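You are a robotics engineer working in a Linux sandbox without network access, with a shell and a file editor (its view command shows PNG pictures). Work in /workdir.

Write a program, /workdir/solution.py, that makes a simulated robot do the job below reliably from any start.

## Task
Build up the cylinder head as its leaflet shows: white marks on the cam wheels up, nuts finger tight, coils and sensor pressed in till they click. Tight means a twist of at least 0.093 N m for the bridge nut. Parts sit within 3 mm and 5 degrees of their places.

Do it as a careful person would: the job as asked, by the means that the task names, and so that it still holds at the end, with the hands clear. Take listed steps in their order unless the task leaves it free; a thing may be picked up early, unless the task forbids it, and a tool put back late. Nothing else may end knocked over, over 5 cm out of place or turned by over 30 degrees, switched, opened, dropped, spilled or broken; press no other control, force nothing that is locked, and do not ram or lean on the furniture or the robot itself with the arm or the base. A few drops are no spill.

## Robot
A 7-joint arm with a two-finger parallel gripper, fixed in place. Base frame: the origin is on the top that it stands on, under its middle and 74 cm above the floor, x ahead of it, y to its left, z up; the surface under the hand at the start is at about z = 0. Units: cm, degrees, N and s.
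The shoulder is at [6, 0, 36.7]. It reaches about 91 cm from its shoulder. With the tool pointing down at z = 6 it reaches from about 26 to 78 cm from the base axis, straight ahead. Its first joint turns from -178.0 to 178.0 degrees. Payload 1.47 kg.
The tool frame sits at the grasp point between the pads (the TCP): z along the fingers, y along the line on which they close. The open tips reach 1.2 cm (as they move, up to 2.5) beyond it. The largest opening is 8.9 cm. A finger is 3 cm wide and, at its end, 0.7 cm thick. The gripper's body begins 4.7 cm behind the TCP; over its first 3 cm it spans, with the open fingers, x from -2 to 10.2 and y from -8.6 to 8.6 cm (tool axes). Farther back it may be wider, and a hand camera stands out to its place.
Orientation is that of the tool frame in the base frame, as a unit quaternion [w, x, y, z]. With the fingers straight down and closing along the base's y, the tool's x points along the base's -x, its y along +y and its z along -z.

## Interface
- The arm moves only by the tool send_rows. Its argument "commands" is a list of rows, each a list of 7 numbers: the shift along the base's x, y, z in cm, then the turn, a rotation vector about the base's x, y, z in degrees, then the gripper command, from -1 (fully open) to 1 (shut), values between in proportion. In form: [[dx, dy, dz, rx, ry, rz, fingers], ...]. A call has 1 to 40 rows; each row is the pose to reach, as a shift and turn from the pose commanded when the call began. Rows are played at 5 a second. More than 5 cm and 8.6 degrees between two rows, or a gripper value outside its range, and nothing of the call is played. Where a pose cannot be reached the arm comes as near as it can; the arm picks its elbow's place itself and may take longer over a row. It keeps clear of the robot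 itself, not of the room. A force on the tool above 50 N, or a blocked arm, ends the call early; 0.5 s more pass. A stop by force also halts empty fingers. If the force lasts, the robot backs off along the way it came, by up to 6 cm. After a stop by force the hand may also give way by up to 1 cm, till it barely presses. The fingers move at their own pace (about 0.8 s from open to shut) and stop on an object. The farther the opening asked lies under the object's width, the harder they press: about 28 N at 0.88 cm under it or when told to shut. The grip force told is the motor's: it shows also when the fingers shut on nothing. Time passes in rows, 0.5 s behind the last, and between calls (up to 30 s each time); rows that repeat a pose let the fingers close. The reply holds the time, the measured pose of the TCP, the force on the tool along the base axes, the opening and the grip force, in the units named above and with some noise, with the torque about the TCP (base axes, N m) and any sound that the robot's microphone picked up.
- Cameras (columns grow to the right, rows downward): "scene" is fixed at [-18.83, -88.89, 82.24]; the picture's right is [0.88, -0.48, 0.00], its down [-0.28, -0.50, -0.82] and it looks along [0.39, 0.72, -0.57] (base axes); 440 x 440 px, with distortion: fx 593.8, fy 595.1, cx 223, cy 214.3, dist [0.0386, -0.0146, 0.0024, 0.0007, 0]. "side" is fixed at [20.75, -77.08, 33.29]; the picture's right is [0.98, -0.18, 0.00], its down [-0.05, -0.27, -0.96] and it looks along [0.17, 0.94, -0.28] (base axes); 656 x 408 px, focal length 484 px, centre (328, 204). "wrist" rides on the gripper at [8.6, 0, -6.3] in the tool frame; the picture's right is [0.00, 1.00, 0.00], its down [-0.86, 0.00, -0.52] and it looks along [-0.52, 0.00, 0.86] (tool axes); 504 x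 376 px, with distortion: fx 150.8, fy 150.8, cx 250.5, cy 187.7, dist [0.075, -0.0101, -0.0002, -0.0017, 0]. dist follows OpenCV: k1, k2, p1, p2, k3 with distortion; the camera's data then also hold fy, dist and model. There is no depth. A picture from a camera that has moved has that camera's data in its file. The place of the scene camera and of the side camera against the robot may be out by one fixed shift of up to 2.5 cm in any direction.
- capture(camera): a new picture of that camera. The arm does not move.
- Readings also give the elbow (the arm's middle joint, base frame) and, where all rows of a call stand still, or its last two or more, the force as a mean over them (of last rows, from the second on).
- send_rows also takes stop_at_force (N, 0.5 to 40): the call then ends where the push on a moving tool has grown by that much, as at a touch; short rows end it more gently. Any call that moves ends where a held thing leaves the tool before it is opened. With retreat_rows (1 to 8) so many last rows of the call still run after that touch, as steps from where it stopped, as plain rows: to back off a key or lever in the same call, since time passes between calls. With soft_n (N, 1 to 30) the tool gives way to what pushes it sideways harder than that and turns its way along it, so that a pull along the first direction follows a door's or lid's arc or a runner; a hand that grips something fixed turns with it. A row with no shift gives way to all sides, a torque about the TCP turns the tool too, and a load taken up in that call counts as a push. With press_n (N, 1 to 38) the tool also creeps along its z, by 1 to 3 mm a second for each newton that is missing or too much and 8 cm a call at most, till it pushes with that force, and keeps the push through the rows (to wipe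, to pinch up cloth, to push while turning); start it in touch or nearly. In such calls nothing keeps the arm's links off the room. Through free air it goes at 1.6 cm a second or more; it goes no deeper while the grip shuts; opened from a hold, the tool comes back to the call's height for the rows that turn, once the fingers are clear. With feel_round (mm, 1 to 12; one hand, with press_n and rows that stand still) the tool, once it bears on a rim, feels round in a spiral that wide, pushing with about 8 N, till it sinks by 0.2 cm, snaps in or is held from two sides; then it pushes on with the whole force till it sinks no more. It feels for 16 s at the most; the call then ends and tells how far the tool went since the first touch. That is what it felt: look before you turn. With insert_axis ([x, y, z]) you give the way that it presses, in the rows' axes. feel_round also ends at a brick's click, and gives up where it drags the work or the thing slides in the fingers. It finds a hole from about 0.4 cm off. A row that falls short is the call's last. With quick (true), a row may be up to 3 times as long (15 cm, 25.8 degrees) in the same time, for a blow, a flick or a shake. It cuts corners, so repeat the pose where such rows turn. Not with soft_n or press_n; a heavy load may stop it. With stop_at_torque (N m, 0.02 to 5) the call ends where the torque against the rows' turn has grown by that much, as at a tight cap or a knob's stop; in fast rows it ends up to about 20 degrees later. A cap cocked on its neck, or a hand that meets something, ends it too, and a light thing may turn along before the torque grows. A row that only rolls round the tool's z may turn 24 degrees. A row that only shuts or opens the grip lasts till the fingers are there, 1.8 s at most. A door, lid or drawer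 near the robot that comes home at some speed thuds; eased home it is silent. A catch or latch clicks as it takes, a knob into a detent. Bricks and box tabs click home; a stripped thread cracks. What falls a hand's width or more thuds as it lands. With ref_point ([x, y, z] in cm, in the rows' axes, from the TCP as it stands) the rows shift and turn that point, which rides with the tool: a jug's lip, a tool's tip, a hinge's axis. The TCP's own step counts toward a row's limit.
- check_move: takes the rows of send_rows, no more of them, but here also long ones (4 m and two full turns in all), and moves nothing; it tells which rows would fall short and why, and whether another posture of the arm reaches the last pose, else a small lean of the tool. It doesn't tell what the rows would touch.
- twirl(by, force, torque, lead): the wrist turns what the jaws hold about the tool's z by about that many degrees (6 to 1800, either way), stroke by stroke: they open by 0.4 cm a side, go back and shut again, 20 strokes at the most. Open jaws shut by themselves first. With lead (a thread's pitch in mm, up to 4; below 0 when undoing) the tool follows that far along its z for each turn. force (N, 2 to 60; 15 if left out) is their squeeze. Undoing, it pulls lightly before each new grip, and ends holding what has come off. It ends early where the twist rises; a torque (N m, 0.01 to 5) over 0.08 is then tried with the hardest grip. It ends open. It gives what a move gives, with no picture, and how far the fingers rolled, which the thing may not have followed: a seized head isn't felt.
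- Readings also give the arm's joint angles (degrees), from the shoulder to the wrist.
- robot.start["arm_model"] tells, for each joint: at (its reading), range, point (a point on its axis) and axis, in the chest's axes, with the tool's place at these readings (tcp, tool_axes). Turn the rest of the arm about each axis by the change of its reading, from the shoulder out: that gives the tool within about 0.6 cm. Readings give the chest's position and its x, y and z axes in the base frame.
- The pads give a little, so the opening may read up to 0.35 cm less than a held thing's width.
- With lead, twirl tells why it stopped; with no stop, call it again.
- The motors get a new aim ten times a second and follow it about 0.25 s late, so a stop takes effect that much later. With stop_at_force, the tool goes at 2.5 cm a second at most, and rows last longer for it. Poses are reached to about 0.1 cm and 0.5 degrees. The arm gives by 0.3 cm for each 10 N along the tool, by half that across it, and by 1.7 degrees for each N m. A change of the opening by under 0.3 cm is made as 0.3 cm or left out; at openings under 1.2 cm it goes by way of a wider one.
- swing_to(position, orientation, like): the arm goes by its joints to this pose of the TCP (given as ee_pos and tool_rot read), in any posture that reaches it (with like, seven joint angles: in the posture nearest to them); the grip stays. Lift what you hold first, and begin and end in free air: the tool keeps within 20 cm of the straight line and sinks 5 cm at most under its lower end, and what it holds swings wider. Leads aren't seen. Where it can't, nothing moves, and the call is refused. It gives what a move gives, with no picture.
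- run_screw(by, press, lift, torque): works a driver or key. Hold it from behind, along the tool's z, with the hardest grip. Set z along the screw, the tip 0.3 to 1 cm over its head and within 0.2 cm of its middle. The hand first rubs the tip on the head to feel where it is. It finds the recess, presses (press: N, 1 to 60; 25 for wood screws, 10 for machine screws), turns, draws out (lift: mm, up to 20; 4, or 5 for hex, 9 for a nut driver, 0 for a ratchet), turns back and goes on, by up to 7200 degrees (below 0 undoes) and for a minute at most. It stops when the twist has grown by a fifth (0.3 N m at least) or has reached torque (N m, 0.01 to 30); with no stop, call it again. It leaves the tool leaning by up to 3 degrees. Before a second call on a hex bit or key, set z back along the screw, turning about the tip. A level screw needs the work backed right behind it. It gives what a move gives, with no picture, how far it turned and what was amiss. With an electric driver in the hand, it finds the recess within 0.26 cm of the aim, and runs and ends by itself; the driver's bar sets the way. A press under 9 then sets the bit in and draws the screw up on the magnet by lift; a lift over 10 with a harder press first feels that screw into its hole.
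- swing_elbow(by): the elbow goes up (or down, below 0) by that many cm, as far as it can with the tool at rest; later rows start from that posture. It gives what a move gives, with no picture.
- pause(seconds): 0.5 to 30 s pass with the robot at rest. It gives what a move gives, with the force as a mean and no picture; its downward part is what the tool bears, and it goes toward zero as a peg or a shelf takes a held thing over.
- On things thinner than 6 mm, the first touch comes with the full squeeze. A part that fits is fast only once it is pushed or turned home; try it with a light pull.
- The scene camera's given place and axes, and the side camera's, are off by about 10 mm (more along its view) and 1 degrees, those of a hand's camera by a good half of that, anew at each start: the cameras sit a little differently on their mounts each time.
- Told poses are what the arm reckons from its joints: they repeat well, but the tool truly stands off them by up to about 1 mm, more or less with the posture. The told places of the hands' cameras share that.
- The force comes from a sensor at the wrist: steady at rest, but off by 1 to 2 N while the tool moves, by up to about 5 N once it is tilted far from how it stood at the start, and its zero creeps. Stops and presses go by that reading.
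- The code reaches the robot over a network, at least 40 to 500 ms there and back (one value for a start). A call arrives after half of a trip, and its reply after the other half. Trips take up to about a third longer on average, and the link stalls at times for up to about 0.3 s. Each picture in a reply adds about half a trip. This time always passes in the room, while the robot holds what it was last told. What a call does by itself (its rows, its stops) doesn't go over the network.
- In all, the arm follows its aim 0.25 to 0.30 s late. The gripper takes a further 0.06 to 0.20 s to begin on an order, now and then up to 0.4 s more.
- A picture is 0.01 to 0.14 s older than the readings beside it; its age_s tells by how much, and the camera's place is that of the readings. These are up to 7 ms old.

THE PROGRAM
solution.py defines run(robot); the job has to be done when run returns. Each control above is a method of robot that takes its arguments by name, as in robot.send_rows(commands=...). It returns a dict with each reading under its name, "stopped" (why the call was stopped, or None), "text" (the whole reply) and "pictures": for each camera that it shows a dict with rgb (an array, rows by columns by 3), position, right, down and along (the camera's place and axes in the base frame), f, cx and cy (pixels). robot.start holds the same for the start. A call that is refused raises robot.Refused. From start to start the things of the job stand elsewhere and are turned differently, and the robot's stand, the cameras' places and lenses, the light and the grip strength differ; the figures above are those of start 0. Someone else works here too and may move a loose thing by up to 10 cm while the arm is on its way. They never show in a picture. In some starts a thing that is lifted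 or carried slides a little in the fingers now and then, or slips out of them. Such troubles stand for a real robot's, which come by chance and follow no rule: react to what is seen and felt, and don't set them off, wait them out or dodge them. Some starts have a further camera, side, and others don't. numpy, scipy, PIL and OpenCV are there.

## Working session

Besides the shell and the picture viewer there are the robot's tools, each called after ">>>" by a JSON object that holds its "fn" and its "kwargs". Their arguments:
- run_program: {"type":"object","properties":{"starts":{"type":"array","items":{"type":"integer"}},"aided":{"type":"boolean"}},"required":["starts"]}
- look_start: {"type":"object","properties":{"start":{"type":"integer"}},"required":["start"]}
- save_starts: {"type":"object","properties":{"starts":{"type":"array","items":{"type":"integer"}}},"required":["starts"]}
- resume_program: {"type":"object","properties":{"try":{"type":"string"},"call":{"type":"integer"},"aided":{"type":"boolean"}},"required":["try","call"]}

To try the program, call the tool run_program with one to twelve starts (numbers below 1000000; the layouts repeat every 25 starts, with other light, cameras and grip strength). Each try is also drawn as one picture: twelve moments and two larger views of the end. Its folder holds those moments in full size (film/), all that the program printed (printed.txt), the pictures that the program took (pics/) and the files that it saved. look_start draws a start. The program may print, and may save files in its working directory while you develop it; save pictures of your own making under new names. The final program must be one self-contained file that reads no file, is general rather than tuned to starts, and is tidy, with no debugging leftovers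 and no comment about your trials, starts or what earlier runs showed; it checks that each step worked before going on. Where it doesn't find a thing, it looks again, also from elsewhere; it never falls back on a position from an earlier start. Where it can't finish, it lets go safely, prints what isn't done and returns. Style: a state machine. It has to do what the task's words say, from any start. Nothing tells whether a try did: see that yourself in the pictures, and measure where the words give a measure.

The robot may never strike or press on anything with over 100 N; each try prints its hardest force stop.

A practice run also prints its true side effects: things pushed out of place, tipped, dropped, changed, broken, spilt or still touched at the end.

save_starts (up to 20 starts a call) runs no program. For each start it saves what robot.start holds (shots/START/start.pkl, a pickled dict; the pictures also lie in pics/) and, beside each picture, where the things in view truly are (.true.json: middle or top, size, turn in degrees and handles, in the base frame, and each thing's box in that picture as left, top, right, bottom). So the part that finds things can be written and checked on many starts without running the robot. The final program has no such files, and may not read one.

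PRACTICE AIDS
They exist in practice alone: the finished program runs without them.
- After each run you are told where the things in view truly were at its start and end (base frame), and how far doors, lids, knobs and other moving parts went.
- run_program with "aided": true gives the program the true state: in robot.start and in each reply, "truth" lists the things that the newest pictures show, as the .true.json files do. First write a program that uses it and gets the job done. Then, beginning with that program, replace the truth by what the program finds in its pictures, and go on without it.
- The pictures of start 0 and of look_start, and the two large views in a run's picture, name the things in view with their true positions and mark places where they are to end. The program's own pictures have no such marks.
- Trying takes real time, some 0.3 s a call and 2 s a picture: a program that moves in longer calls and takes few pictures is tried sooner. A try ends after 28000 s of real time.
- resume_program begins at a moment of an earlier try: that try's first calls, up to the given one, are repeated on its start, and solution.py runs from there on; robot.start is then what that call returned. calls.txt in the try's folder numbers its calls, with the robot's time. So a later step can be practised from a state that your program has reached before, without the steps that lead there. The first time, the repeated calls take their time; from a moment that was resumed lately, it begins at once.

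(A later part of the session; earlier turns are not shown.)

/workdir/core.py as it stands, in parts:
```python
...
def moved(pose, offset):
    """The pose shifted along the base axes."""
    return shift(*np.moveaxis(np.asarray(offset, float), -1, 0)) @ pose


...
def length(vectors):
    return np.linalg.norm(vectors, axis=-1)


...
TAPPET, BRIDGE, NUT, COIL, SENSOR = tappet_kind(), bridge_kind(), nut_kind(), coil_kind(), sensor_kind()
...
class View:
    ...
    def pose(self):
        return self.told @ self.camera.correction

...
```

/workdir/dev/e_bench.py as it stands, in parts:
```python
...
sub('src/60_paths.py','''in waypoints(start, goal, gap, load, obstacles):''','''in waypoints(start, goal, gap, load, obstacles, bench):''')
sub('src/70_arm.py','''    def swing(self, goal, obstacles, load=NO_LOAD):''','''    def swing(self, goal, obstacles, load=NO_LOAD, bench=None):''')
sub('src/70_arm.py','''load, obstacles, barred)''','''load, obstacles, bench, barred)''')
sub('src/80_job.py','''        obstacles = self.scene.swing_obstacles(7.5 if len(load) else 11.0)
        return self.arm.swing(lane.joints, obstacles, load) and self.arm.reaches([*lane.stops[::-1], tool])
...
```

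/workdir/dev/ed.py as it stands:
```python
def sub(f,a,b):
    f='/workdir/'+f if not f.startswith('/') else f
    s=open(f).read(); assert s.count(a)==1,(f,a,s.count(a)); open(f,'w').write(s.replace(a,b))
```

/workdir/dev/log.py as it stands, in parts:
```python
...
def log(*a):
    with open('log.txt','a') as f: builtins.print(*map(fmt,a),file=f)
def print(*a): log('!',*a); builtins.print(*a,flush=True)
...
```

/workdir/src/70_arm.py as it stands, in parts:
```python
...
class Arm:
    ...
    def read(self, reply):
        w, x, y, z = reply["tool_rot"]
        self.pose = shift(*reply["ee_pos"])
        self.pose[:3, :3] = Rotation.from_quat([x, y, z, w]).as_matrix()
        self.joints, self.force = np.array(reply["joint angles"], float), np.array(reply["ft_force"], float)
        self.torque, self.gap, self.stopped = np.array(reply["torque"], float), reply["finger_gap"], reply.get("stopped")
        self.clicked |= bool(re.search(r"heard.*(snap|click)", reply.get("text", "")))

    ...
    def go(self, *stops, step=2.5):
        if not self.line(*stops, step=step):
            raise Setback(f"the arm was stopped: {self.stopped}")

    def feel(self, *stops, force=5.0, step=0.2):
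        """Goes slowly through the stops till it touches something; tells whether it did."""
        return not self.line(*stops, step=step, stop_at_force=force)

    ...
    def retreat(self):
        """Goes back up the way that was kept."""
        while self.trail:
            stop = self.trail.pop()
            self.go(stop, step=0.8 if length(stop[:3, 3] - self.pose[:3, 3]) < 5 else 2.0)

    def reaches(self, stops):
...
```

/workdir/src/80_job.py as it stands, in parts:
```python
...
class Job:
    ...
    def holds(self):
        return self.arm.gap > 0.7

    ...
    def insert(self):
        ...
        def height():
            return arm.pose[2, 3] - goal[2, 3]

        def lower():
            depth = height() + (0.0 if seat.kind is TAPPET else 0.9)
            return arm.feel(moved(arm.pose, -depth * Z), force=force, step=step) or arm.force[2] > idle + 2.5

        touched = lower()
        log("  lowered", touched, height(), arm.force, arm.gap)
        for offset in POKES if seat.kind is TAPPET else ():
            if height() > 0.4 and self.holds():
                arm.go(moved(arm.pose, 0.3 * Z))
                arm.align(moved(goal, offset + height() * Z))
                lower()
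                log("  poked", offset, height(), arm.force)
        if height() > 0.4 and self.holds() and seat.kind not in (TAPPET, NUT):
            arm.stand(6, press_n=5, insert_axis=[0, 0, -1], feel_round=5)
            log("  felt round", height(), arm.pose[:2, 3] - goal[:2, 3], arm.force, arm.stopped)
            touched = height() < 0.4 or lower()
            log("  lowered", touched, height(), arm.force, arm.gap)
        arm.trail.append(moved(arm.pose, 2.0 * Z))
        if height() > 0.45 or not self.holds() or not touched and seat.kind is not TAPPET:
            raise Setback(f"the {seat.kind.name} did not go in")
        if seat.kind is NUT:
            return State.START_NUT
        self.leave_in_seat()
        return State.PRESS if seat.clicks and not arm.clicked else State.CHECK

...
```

```bash
cd /workdir; n=$(grep -n "sensor has something" runs/049_start309/log.txt | head -1 | cut -d: -f1); sed -n "$((n-8)),\$p" runs/049_start309/log.txt | cut -c1-170 | grep -v -E "^(CHOOSE|RECOVER|SEARCH|EXAMINE)" | head -70; grep -h -A1 "^START_NUT" runs/04[5-9]_start*/log.txt | grep thread | awk '{print $2}' | sort | uniq -c; grep -c "thread did not" runs/04[5-9]_start*/log.txt | grep -v ":0"
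```

```text
  check 1 0.80 [-0.04 0.06 0.04] 0.00 
READ_MARKS #583 t943 cpu47 m206
  plan 8 sensor [18.56 12.78 1.30] STAGE t90 h0.0 5.96 w 2.60 lean 33 30
PICK #583 t943 cpu54 m206
  confirm 0.59 0.47 [18.68 12.63 1.30] [0.12 -0.15 0.00] 
  confirm 0.57 0.49 [18.62 12.64 1.30] [-0.06 0.01 0.00] 
  short [0.26 -0.55 0.76] [0.60 -1.50 -0.50] [0.16 0.10 0.01]
! pick: the sensor has something in the fingers' way
  scene 5 tap:0.87 coi:0.84 cam:0.67 inl:0.70 exh:0.70 coi:0.69 sen:0.68 bri:0.77 tap:1.00 nut:0.83
  first 90.00 0.72 [0.04 0.06 0.00]
  examined sensor 2 tilt 90.00 score 0.61 [18.56 12.81 1.30] 
  plan 8 sensor [18.56 12.81 1.30] STAGE t90 h0.0 6.53 w 2.60 lean 33 30
PICK #644 t1057 cpu67 m206
  confirm 0.64 0.76 [18.66 12.59 1.30] [0.10 -0.22 0.00] 
  confirm 0.56 0.51 [18.65 12.60 1.30] [-0.01 0.01 0.00] 
  short [0.22 -0.44 0.64] [0.80 -1.20 -0.90] [0.20 0.12 0.00]
! pick: the sensor has something in the fingers' way
  scene 5 tap:0.87 coi:0.84 cam:0.67 inl:0.70 exh:0.70 coi:0.69 sen:0.67 bri:0.77 tap:1.00 nut:0.83
  first 90.00 0.72 [0.02 0.06 0.00]
  examined sensor 2 tilt 90.00 score 0.61 [18.61 12.78 1.30] 
  plan 8 sensor [18.61 12.78 1.30] STAGE t90 h0.0 7.02 w 2.60 lean 33 30
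PICK #707 t1175 cpu78 m206
  confirm 0.63 0.78 [18.68 12.61 1.30] [0.07 -0.16 0.00] 
  confirm 0.55 0.42 [18.64 12.64 1.30] [-0.04 0.03 0.00] 
  short [0.18 -0.50 0.62] [0.50 -0.70 -1.20] [0.18 0.09 0.00]
! pick: the sensor has something in the fingers' way
  scene 5 tap:0.87 coi:0.84 cam:0.67 inl:0.70 exh:0.70 coi:0.69 sen:0.69 bri:0.77 tap:1.00 nut:0.83
  first 90.00 0.66 [0.05 0.07 0.00]
  examined sensor 2 tilt 90.00 score 0.61 [18.59 12.78 1.30] 
  plan push sensor [18.59 12.78 1.30] [17.17 14.11 2.10] [2.12 -2.12 -0.60] 65 4.84 top
PUSH #769 t1290 cpu93 m206
  pushed [2.02 -1.93 -0.64] [-1.10 -0.20 5.00] None
! push: the sensor was pushed out, to be gripped
  scene 5 tap:0.87 coi:0.84 cam:0.67 inl:0.70 exh:0.70 coi:0.69 sen:0.69 bri:0.77 tap:1.00 nut:0.83
  first 90.00 0.63 [0.10 0.11 -0.00]
  examined sensor 3 tilt 90.00 score 0.54 [21.0 10.37 1.30] 
  plan 8 inlet camshaft [19.17 41.7 2.27]  1.95 w 2.04 lean 5 0
PICK #842 t1442 cpu100 m206
  confirm 0.58 0.77 [19.15 41.7 2.27] [-0.02 0.00 0.00] 
  confirm 0.57 0.73 [19.13 41.7 2.27] [-0.03 -0.01 -0.00] 
  shut 2.01 2.04 [0.07 0.02 -0.00] [-0.30 -0.90 1.90]
  hand ref 857 0.53 2.01 
CARRY #860 t1476 cpu100 m206
  hand now 862 0.51 2.01 
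INSERT #865 t1482 cpu100 m206
  hand now 867 0.50 2.01 
  hand now 871 0.50 2.01 
  head 0.57 [0.05 -0.09 -0.04] 
  lowered True 0.15 [0.30 0.00 -5.80] 2.01
CHECK #881 t1510 cpu101 m206
  head 0.71 [0.03 -0.08 -0.06] 
  check 1 0.66 [-0.09 -0.03 0.05] 2.10 
READ_MARKS #883 t1511 cpu101 m206
  mark in 2.02 0.91 
TURN_CAM #892 t1527 cpu101 m206
  holding 6.27 [0.00 -1.10 3.00] 0.00
  mark in 2.07 0.64 
READ_MARKS #911 t1555 cpu101 m206
  mark in 0.86 0.89 
  plan 9 exhaust camshaft [49.1 58.5 2.89]  1.87 w 2.04 lean 10 15
PICK #920 t1568 cpu101 m206
  confirm 0.62 0.84 [49.1 58.5 2.89] [-0.03 -0.01 0.00] 
  confirm 0.58 0.79 [49.1 58.5 2.89] [0.00 0.00 -0.00] 
  shut 2.01 2.04 [-0.02 -0.02 -0.04] [0.50 0.70 0.80]
  hand ref 940 0.49 2.01 
CARRY #943 t1607 cpu102 m206
  hand now 945 0.48 2.01 
INSERT #948 t1612 cpu102 m206
  hand now 950 0.47 2.01 
  hand now 954 0.46 2.01 
     11 False
    131 True
runs/045_start217/log.txt:1
runs/048_start302/log.txt:1
runs/048_start303/log.txt:1
runs/049_start306/log.txt:2
runs/049_start330/log.txt:1
```

```bash
cd /workdir; for r in 049_start306 049_start330 045_start217; do echo == $r; n=$(grep -n "thread did not take" runs/$r/log.txt | head -1 | cut -d: -f1); sed -n "$((n-18)),$((n+42))p" runs/$r/log.txt | grep -E "plan|shut|hand|head|lowered|thread|^!|down" | cut -c1-120; done; echo; grep -h -B3 -A2 "^START_NUT" runs/04[5-9]_start*/log.txt | grep -E "hand now|lowered|thread" | python3 -c "
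import sys,re
L=[l.split() for l in sys.stdin]
for i,l in enumerate(L):
    if l[0]=='lowered' and L[i+1][0]=='thread' and (L[i+1][1]=='False' or abs(float(L[i-1][-1])-float(l[-1]))>.04): print(L[i-1][3:],l[2],l[-1],L[i+1][1:4],L[i+1][-1],L[i+2][:2])
"
```

```text
== 049_start306
  shut 1.45 1.40 [-0.03 -0.05 -0.01] [1.50 -0.10 -0.70]
  hand ref 1343 0.67 1.45 
  hand now 1348 0.61 1.45 
  hand now 1354 0.64 1.45 
  hand now 1358 0.65 1.45 
  head 0.54 [-0.02 -0.02 0.11] 
  lowered True 0.10 [1.50 0.40 -0.90] 1.31
  thread False 0.00 0.38 [1.60 -0.10 -1.20] 1.31
  thread False -0.03 0.49 [1.50 0.30 -1.00] 1.31
  thread False -0.06 0.44 [1.80 -0.30 -0.80] 1.31
  thread False -0.05 0.37 [1.80 0.30 -1.10] 1.31
  thread False -0.02 0.48 [1.40 0.20 -1.10] 1.31
! start_nut: the nut's thread did not take
  hand now 1419 0.37 SLID [-0.08 0.13 0.39] [-0.81 -0.39 -0.00] 1.31 
  hand now 1423 0.51 1.31 
  hand now 1427 0.54 1.31 
  head 0.55 [-0.04 -0.03 0.12] 
  lowered True 0.46 [1.70 -0.20 -0.30] 1.31
! insert: the nut did not go in
  hand now 1440 0.57 1.31 
  hand now 1444 0.57 1.31 
  hand now 1448 0.58 1.29 
  head 0.56 [-0.03 -0.04 0.12] 
  lowered True 0.44 [1.30 0.10 -0.40] 1.29
  thread False 0.01 0.51 [1.30 0.10 -1.20] 1.29
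  thread False 0.00 0.51 [1.90 -0.20 -1.60] 1.29
  thread False -0.01 0.38 [1.40 0.00 -1.20] 1.29
  thread False -0.01 0.40 [1.90 -0.10 -0.90] 1.29
  thread False 0.01 0.38 [1.10 0.30 -1.20] 1.29
! start_nut: the nut's thread did not take
  hand now 1505 0.60 1.29 
! carry: the arm was stopped: the held thing left the tool; the commanded pose is now the measured one
  plan 14 nut [31.2 -7.12 0.68]  1.30 w 1.40 lean 0 0
== 049_start330
  shut 1.29 1.40 [0.04 0.06 -0.02] [0.10 0.60 0.90]
  hand ref 1616 0.47 1.29 
  hand now 1621 0.52 1.29 
  hand now 1626 0.38 1.29 
  hand now 1630 0.40 1.29 
  head 0.49 [0.06 0.05 -0.08] 
  lowered True 0.30 [-0.30 0.00 2.40] 1.33
  thread False -0.03 0.48 [-0.10 0.80 0.60] 1.33
  thread False -0.04 0.48 [0.10 0.70 0.50] 1.33
  thread False 0.08 0.56 [0.00 0.80 0.40] 1.33
  thread False -0.06 0.48 [0.30 1.00 0.50] 1.33
  thread False -0.05 0.46 [0.00 0.70 0.60] 1.33
! start_nut: the nut's thread did not take
  hand now 1691 0.36 1.33 
  hand now 1695 0.29 SLID [-0.07 0.08 -0.27] [1.52 1.59 0.00] 1.33 
  hand now 1699 0.47 1.33 
  head 0.49 [0.09 0.01 -0.09] 
  lowered True -0.05 [0.40 0.60 1.20] 1.33
  thread False -0.02 0.50 [0.20 0.80 0.60] 1.33
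  thread True -0.05 -0.05 [-1.90 -1.70 2.30] 1.48
  head 0.49 [-0.04 0.06 -0.12] 
== 045_start217
  shut 1.43 1.40 [0.12 0.04 0.01] [0.10 -1.20 0.50]
  hand ref 1648 0.61 1.43 
  hand now 1653 0.76 1.43 
  hand now 1662 0.66 1.43 
  hand now 1666 0.64 1.43 
  head 0.62 [0.21 0.07 -0.11] 
  lowered True 0.33 [0.60 -1.10 0.90] 1.33
  thread False 0.02 0.54 [0.30 -1.50 0.20] 1.33
  thread False -0.01 0.57 [0.10 -1.50 0.50] 1.33
  thread False -0.01 0.55 [0.40 -1.10 0.20] 1.27
  thread False 0.02 0.51 [0.20 -1.40 0.30] 1.27
  thread False -0.02 0.55 [0.00 -1.10 -0.10] 1.27
! start_nut: the nut's thread did not take
  hand now 1727 0.35 SLID [-0.15 0.25 -0.25] [2.10 1.26 -0.01] 1.27 
  hand now 1731 0.54 1.27 
  hand now 1735 0.52 1.27 
  head 0.63 [0.22 0.07 -0.09] 
  lowered True -0.03 [0.40 -1.30 0.80] 1.27
  thread True -0.07 -0.08 [-0.80 -1.10 0.40] 1.33

['0.71', '1.44'] -0.04 1.33 ['True', '-0.07', '-0.07'] 1.48 ['hand', 'now']
['0.70', '1.48'] -0.07 1.40 ['True', '-0.06', '-0.06'] 1.48 ['hand', 'now']
['0.60', '1.48'] 0.11 1.33 ['True', '-0.01', '-0.01'] 1.33 ['hand', 'now']
['0.78', '1.43'] 0.26 1.49 ['True', '-0.20', '-0.20'] 1.33 ['hand', 'now']
['0.74', '1.49'] 0.25 1.33 ['True', '-0.07', '-0.07'] 1.49 ['hand', 'now']
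['0.60', '1.50'] 0.09 1.33 ['True', '-0.05', '-0.05'] 1.50 ['hand', 'now']
['0.57', '1.44'] 0.20 1.51 ['True', '-0.20', '-0.20'] 1.30 ['hand', 'now']
['0.69', '1.45'] 0.18 1.48 ['False', '-0.04', '0.54'] 1.45 ['thread', 'True']
['0.66', '1.48'] 0.15 1.33 ['True', '-0.05', '-0.05'] 1.48 ['hand', 'now']
['0.55', '1.33'] 0.14 1.28 ['True', '-0.07', '-0.07'] 1.48 ['hand', 'now']
['0.74', '1.28'] 0.17 1.32 ['True', '-0.11', '-0.14'] 1.32 ['hand', 'now']
['0.68', '1.47'] 0.05 1.43 ['True', '-0.08', '-0.08'] 1.47 ['hand', 'now']
['0.73', '1.43'] 0.21 1.32 ['True', '-0.19', '-0.19'] 1.43 ['hand', 'now']
['0.64', '1.47'] 0.05 1.32 ['True', '-0.05', '-0.05'] 1.47 ['hand', 'now']
['0.59', '1.48'] -0.14 1.33 ['True', '-0.02', '-0.02'] 1.48 ['hand', 'now']
['0.52', '1.48'] 0.06 1.33 ['True', '-0.05', '-0.05'] 1.48 ['hand', 'now']
['0.58', '1.48'] 0.15 1.33 ['True', '-0.05', '-0.05'] 1.43 ['hand', 'now']
['0.65', '1.33'] -0.08 1.27 ['False', '0.01', '0.50'] 1.27 ['thread', 'False']
['0.62', '1.43'] 0.23 1.33 ['True', '-0.13', '-0.13'] 1.48 ['hand', 'now']
['0.64', '1.43'] 0.33 1.33 ['False', '0.02', '0.54'] 1.33 ['thread', 'False']
['0.69', '1.49'] 0.02 1.43 ['True', '-0.03', '-0.03'] 1.32 ['hand', 'now']
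['0.79', '1.43'] 0.03 1.27 ['True', '-0.07', '-0.07'] 1.49 ['hand', 'now']
['0.77', '1.27'] 0.16 1.32 ['True', '-0.22', '-0.22'] 1.27 ['hand', 'now']
['0.69', '1.47'] 0.21 1.32 ['True', '-0.07', '-0.07'] 1.47 ['hand', 'now']
['0.58', '1.33'] 0.18 1.29 ['True', '-0.05', '-0.05'] 1.48 ['hand', 'now']
['0.55', '1.29'] -0.01 1.33 ['True', '-0.05', '-0.05'] 1.48 ['hand', 'now']
['0.69', '1.48'] 0.04 1.33 ['True', '-0.08', '-0.08'] 1.48 ['hand', 'now']
['0.52', '1.33'] 0.04 1.29 ['True', '-0.04', '-0.04'] 1.48 ['hand', 'now']
['0.69', '1.48'] -0.02 1.44 ['True', '-0.05', '-0.05'] 1.48 ['hand', 'now']
['0.73', '1.44'] -0.03 1.33 ['True', '-0.05', '-0.05'] 1.48 ['hand', 'now']
['0.66', '1.48'] 0.06 1.33 ['True', '-0.07', '-0.07'] 1.48 ['hand', 'now']
['0.66', '1.44'] 0.03 1.33 ['True', '-0.03', '-0.03'] 1.48 ['hand', 'now']
['0.56', '1.33'] 0.11 1.27 ['True', '-0.05', '-0.05'] 1.49 ['hand', 'now']
['0.68', '1.48'] 0.07 1.33 ['True', '-0.04', '-0.04'] 1.48 ['hand', 'now']
['0.68', '1.44'] 0.10 1.31 ['False', '0.02', '0.51'] 1.31 ['thread', 'False']
['0.68', '1.43'] 0.14 1.33 ['False', '0.00', '0.51'] 1.33 ['thread', 'False']
['0.77', '1.43'] 0.01 1.33 ['True', '-0.04', '-0.04'] 1.49 ['hand', 'now']
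['0.70', '1.49'] 0.07 1.33 ['True', '-0.04', '-0.04'] 1.49 ['hand', 'now']
['0.69', '1.49'] 0.04 1.40 ['True', '-0.13', '-0.13'] 1.33 ['hand', 'now']
['0.81', '1.43'] 0.03 1.33 ['True', '-0.03', '-0.03'] 1.43 ['hand', 'now']
['0.67', '1.47'] 0.01 1.31 ['True', '-0.04', '-0.04'] 1.47 ['hand', 'now']
['0.58', '1.47'] 0.10 1.31 ['True', '-0.05', '-0.05'] 1.45 ['hand', 'now']
['0.71', '1.33'] 0.02 1.27 ['True', '-0.05', '-0.05'] 1.49 ['hand', 'now']
['0.71', '1.33'] 0.02 1.27 ['True', '-0.07', '-0.07'] 1.49 ['hand', 'now']
['0.75', '1.49'] 0.11 1.33 ['True', '-0.15', '-0.15'] 1.49 ['hand', 'now']
['0.49', '1.47'] 0.02 1.28 ['True', '-0.05', '-0.05'] 1.47 ['hand', 'now']
['0.58', '1.44'] 0.12 1.28 ['True', '-0.05', '-0.05'] 1.47 ['hand', 'now']
['0.65', '1.45'] 0.10 1.31 ['False', '0.00', '0.38'] 1.31 ['thread', 'False']
['0.58', '1.29'] 0.44 1.29 ['False', '0.01', '0.51'] 1.29 ['thread', 'False']
['0.63', '1.47'] -0.05 1.31 ['True', '-0.04', '-0.04'] 1.47 ['hand', 'now']
['0.67', '1.47'] 0.11 1.32 ['True', '-0.02', '-0.02'] 1.47 ['hand', 'now']
['0.72', '1.44'] 0.11 1.32 ['True', '-0.15', '-0.15'] 1.32 ['hand', 'now']
['0.69', '1.50'] 0.06 1.39 ['True', '-0.02', '-0.02'] 1.50 ['hand', 'now']
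['0.41', '1.33'] 0.08 1.29 ['True', '-0.03', '-0.04'] 1.50 ['hand', 'now']
['0.46', '1.33'] 0.06 1.27 ['True', '-0.16', '-0.16'] 1.43 ['hand', 'now']
['0.45', '1.33'] 0.17 1.27 ['True', '-0.01', '-0.01'] 1.48 ['hand', 'now']
['0.57', '1.44'] 0.23 1.32 ['True', '-0.21', '-0.21'] 1.27 ['hand', 'now']
['0.58', '1.47'] 0.11 1.33 ['True', '-0.06', '-0.06'] 1.47 ['hand', 'now']
['0.57', '1.47'] 0.19 1.36 ['True', '-0.06', '-0.06'] 1.47 ['hand', 'now']
['0.64', '1.44'] 0.05 1.32 ['True', '-0.01', '-0.01'] 1.32 ['hand', 'now']
['0.58', '1.48'] -0.06 1.32 ['True', '-0.06', '-0.06'] 1.48 ['hand', 'now']
['0.66', '1.44'] 0.05 1.48 ['True', '-0.05', '-0.05'] 1.44 ['hand', 'now']
['0.64', '1.48'] -0.02 1.32 ['True', '-0.04', '-0.04'] 1.48 ['hand', 'now']
['0.75', '1.45'] 0.12 1.40 ['True', '-0.05', '-0.05'] 1.47 ['hand', 'now']
['0.65', '1.48'] -0.13 1.44 ['True', '-0.10', '-0.10'] 1.48 ['hand', 'now']
['0.63', '1.44'] 0.07 1.48 ['False', '-0.12', '0.36'] 1.44 ['thread', 'False']
['0.77', '1.48'] -0.08 1.44 ['True', '-0.06', '-0.06'] 1.48 ['hand', 'now']
['0.66', '1.27'] 0.00 1.27 ['False', '0.00', '0.49'] 1.27 ['thread', 'True']
['0.68', '1.31'] -0.02 1.27 ['True', '-0.06', '-0.05'] 1.48 ['hand', 'now']
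['0.71', '1.45'] 0.03 1.33 ['True', '-0.03', '-0.03'] 1.48 ['hand', 'now']
['0.67', '1.48'] 0.11 1.33 ['True', '-0.07', '-0.07'] 1.48 ['hand', 'now']
['0.69', '1.48'] 0.08 1.33 ['True', '-0.05', '-0.05'] 1.48 ['hand', 'now']
['0.40', '1.29'] 0.30 1.33 ['False', '-0.03', '0.48'] 1.33 ['thread', 'False']
['0.47', '1.33'] -0.05 1.33 ['False', '-0.02', '0.50'] 1.33 ['thread', 'True']
```

```bash
cd /workdir; cp -r src src_049; cat > dev/e_ret.py <<'E'
from ed import sub
sub('src/70_arm.py','''        """Goes back up the way that was kept."""
        while self.trail:
            stop = self.trail.pop()
            self.go(stop, step=0.8 if length(stop[:3, 3] - self.pose[:3, 3]) < 5 else 2.0)
''','''        """Goes back up the way that was kept. Sideways it feels its way, and passes over what it meets."""
        while self.trail:
            stop = self.trail.pop()
            way = (stop - self.pose)[:3, 3]
            if length(way[:2]) < 2 * abs(way[2]) + 1:
                self.go(stop, step=0.8 if length(way) < 5 else 2.0)
            elif self.feel(stop, force=8, step=0.5):
                log("  met", self.pose[:3, 3], self.force, self.stopped)
                self.feel(moved(self.pose, 2.5 * Z), moved(stop, 2.5 * Z), force=8, step=0.5)
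''')
sub('src/80_job.py','''        if height() > 0.4 and self.holds() and seat.kind not in (TAPPET, NUT):
''','''        most = 0.85 if seat.clicks else 0.42
        if height() > most and self.holds() and seat.kind not in (TAPPET, NUT):
''')
sub('src/80_job.py','''touched = height() < 0.4 or lower()''','''touched = height() < most or lower()''')
sub('src/80_job.py','''        if height() > 0.45 or not self.holds()''','''        if height() > most + 0.03 or not self.holds()''')
E
cd dev && python3 e_ret.py && cd .. && ./build.sh dev/log.py && grep -n "def insert" -A42 src/80_job.py | tail -32; grep -h "^  check" runs/049_*/log.txt | wc -l; python3 - <<'E'
import glob,re,collections,numpy as np
H=collections.defaultdict(list)
for f in sorted(glob.glob('/workdir/runs/04[5-9]_start*/log.txt')):
    L=open(f).read().split('\n'); kind=None; last=None
    for i,l in enumerate(L):
        m=re.match(r'  plan \d+ ([a-z ]+) \[',l)
        if m: kind=m.group(1)
        m=re.match(r'  check \d (\S+) \[\S+ \S+ (\S+)\]',l)
        if m: last=(float(m.group(1)),float(m.group(2)))
        if l.startswith('READ_MARKS') and last: H[kind].append(last); last=None
for k,v in H.items():
    v=np.array(v); print(k,len(v),'score',np.percentile(v[:,0],[0,5,50]).round(2),'height',np.percentile(v[:,1],[0,5,50,95,100]).round(2))
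E
```

```text
3056 solution.py
438-
439-        idle, (force, step) = arm.force[2], (4, 0.07) if seat.kind is NUT else (9, 0.1)
440-
441-        def height():
442-            return arm.pose[2, 3] - goal[2, 3]
443-
444-        def lower():
445-            depth = height() + (0.0 if seat.kind is TAPPET else 0.9)
446-            return arm.feel(moved(arm.pose, -depth * Z), force=force, step=step) or arm.force[2] > idle + 2.5
447-
448-        touched = lower()
449-        log("  lowered", touched, height(), arm.force, arm.gap)
450-        for offset in POKES if seat.kind is TAPPET else ():
451-            if height() > 0.4 and self.holds():
452-                arm.go(moved(arm.pose, 0.3 * Z))
453-                arm.align(moved(goal, offset + height() * Z))
454-                lower()
455-                log("  poked", offset, height(), arm.force)
456-        most = 0.85 if seat.clicks else 0.42
457-        if height() > most and self.holds() and seat.kind not in (TAPPET, NUT):
458-            arm.stand(6, press_n=5, insert_axis=[0, 0, -1], feel_round=5)
459-            log("  felt round", height(), arm.pose[:2, 3] - goal[:2, 3], arm.force, arm.stopped)
460-            touched = height() < most or lower()
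461-            log("  lowered", touched, height(), arm.force, arm.gap)
462-        arm.trail.append(moved(arm.pose, 2.0 * Z))
463-        if height() > most + 0.03 or not self.holds() or not touched and seat.kind is not TAPPET:
464-            raise Setback(f"the {seat.kind.name} did not go in")
465-        if seat.kind is NUT:
466-            return State.START_NUT
467-        self.leave_in_seat()
468-        return State.PRESS if seat.clicks and not arm.clicked else State.CHECK
469-
304
tappet 288 score [0.46 0.59 0.76] height [-0.3  -0.26 -0.1   0.02  0.13]
inlet camshaft 36 score [0.39 0.48 0.66] height [0.   0.01 0.05 0.12 0.19]
exhaust camshaft 36 score [0.42 0.5  0.66] height [-0.01  0.03  0.08  0.14  0.18]
bridge 70 score [0.62 0.65 0.8 ] height [-0.02  0.02  0.1   0.17  0.2 ]
nut 136 score [0.42 0.51 0.63] height [-0.22 -0.13  0.05  0.19  0.28]
coil 68 score [0.46 0.48 0.68] height [0.04 0.13 0.23 0.39 0.49]
sensor 34 score [0.41 0.49 0.62] height [-0.15 -0.08 -0.02  0.07  0.13]
```

```bash
cd /workdir; cat > dev/e_ret2.py <<'E'
from ed import sub
sub('src/80_job.py','''        most = 0.85 if seat.clicks else 0.42
''','')
sub('src/80_job.py','''        idle, (force, step) = arm.force[2], (4, 0.07) if seat.kind is NUT else (9, 0.1)
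''','''        idle, (force, step) = arm.force[2], (4, 0.07) if seat.kind is NUT else (9, 0.1)
        highest = 0.85 if seat.clicks else 0.45  # a part that stops above this has met a rim
''')
sub('src/80_job.py','''            if height() > 0.4 and self.holds():''','''            if height() > highest and self.holds():''')
sub('src/80_job.py','''if height() > most and self.holds()''','''if height() > highest and self.holds()''')
sub('src/80_job.py','''height() < most or lower()''','''height() < highest or lower()''')
sub('src/80_job.py','''height() > most + 0.03 or''','''height() > highest or''')
E
cd dev && python3 e_ret2.py && cd .. && ./build.sh dev/log.py; grep -h -o "heard: .*\]" runs/04[5-9]_*/log.txt | sort | uniq -c; grep -h "^  poked" runs/04[5-9]_*/log.txt | sed 's/\[[^]]*\]//g' | awk '{print $2}' | sort -n | uniq -c | tr '\n' ';'
```

```text
3056 solution.py
      1 heard: pop']
    102 heard: snap']
     12 heard: thud']
      2 -0.06;      1 -0.04;      1 -0.02;      4 -0.01;      2 -0.00;      3 0.00;      4 0.01;      5 0.02;      2 0.04;      1 0.05;      4 0.06;      3 0.07;      2 0.08;      1 0.10;      1 0.12;      1 0.15;      1 0.70;      1 0.72;      2 0.73;      1 0.74;      3 0.76;      1 0.77;      2 0.78;      3 0.79;      1 0.80;      2 0.81;      2 0.82;      1 0.83;      2 0.85;      1 0.86;      1 0.90;      1 0.91;      2 0.93;      2 0.94;      2 0.95;      1 0.96;      1 0.98;      2 0.99;      1 1.01;      1 1.02;      1 1.03;
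```

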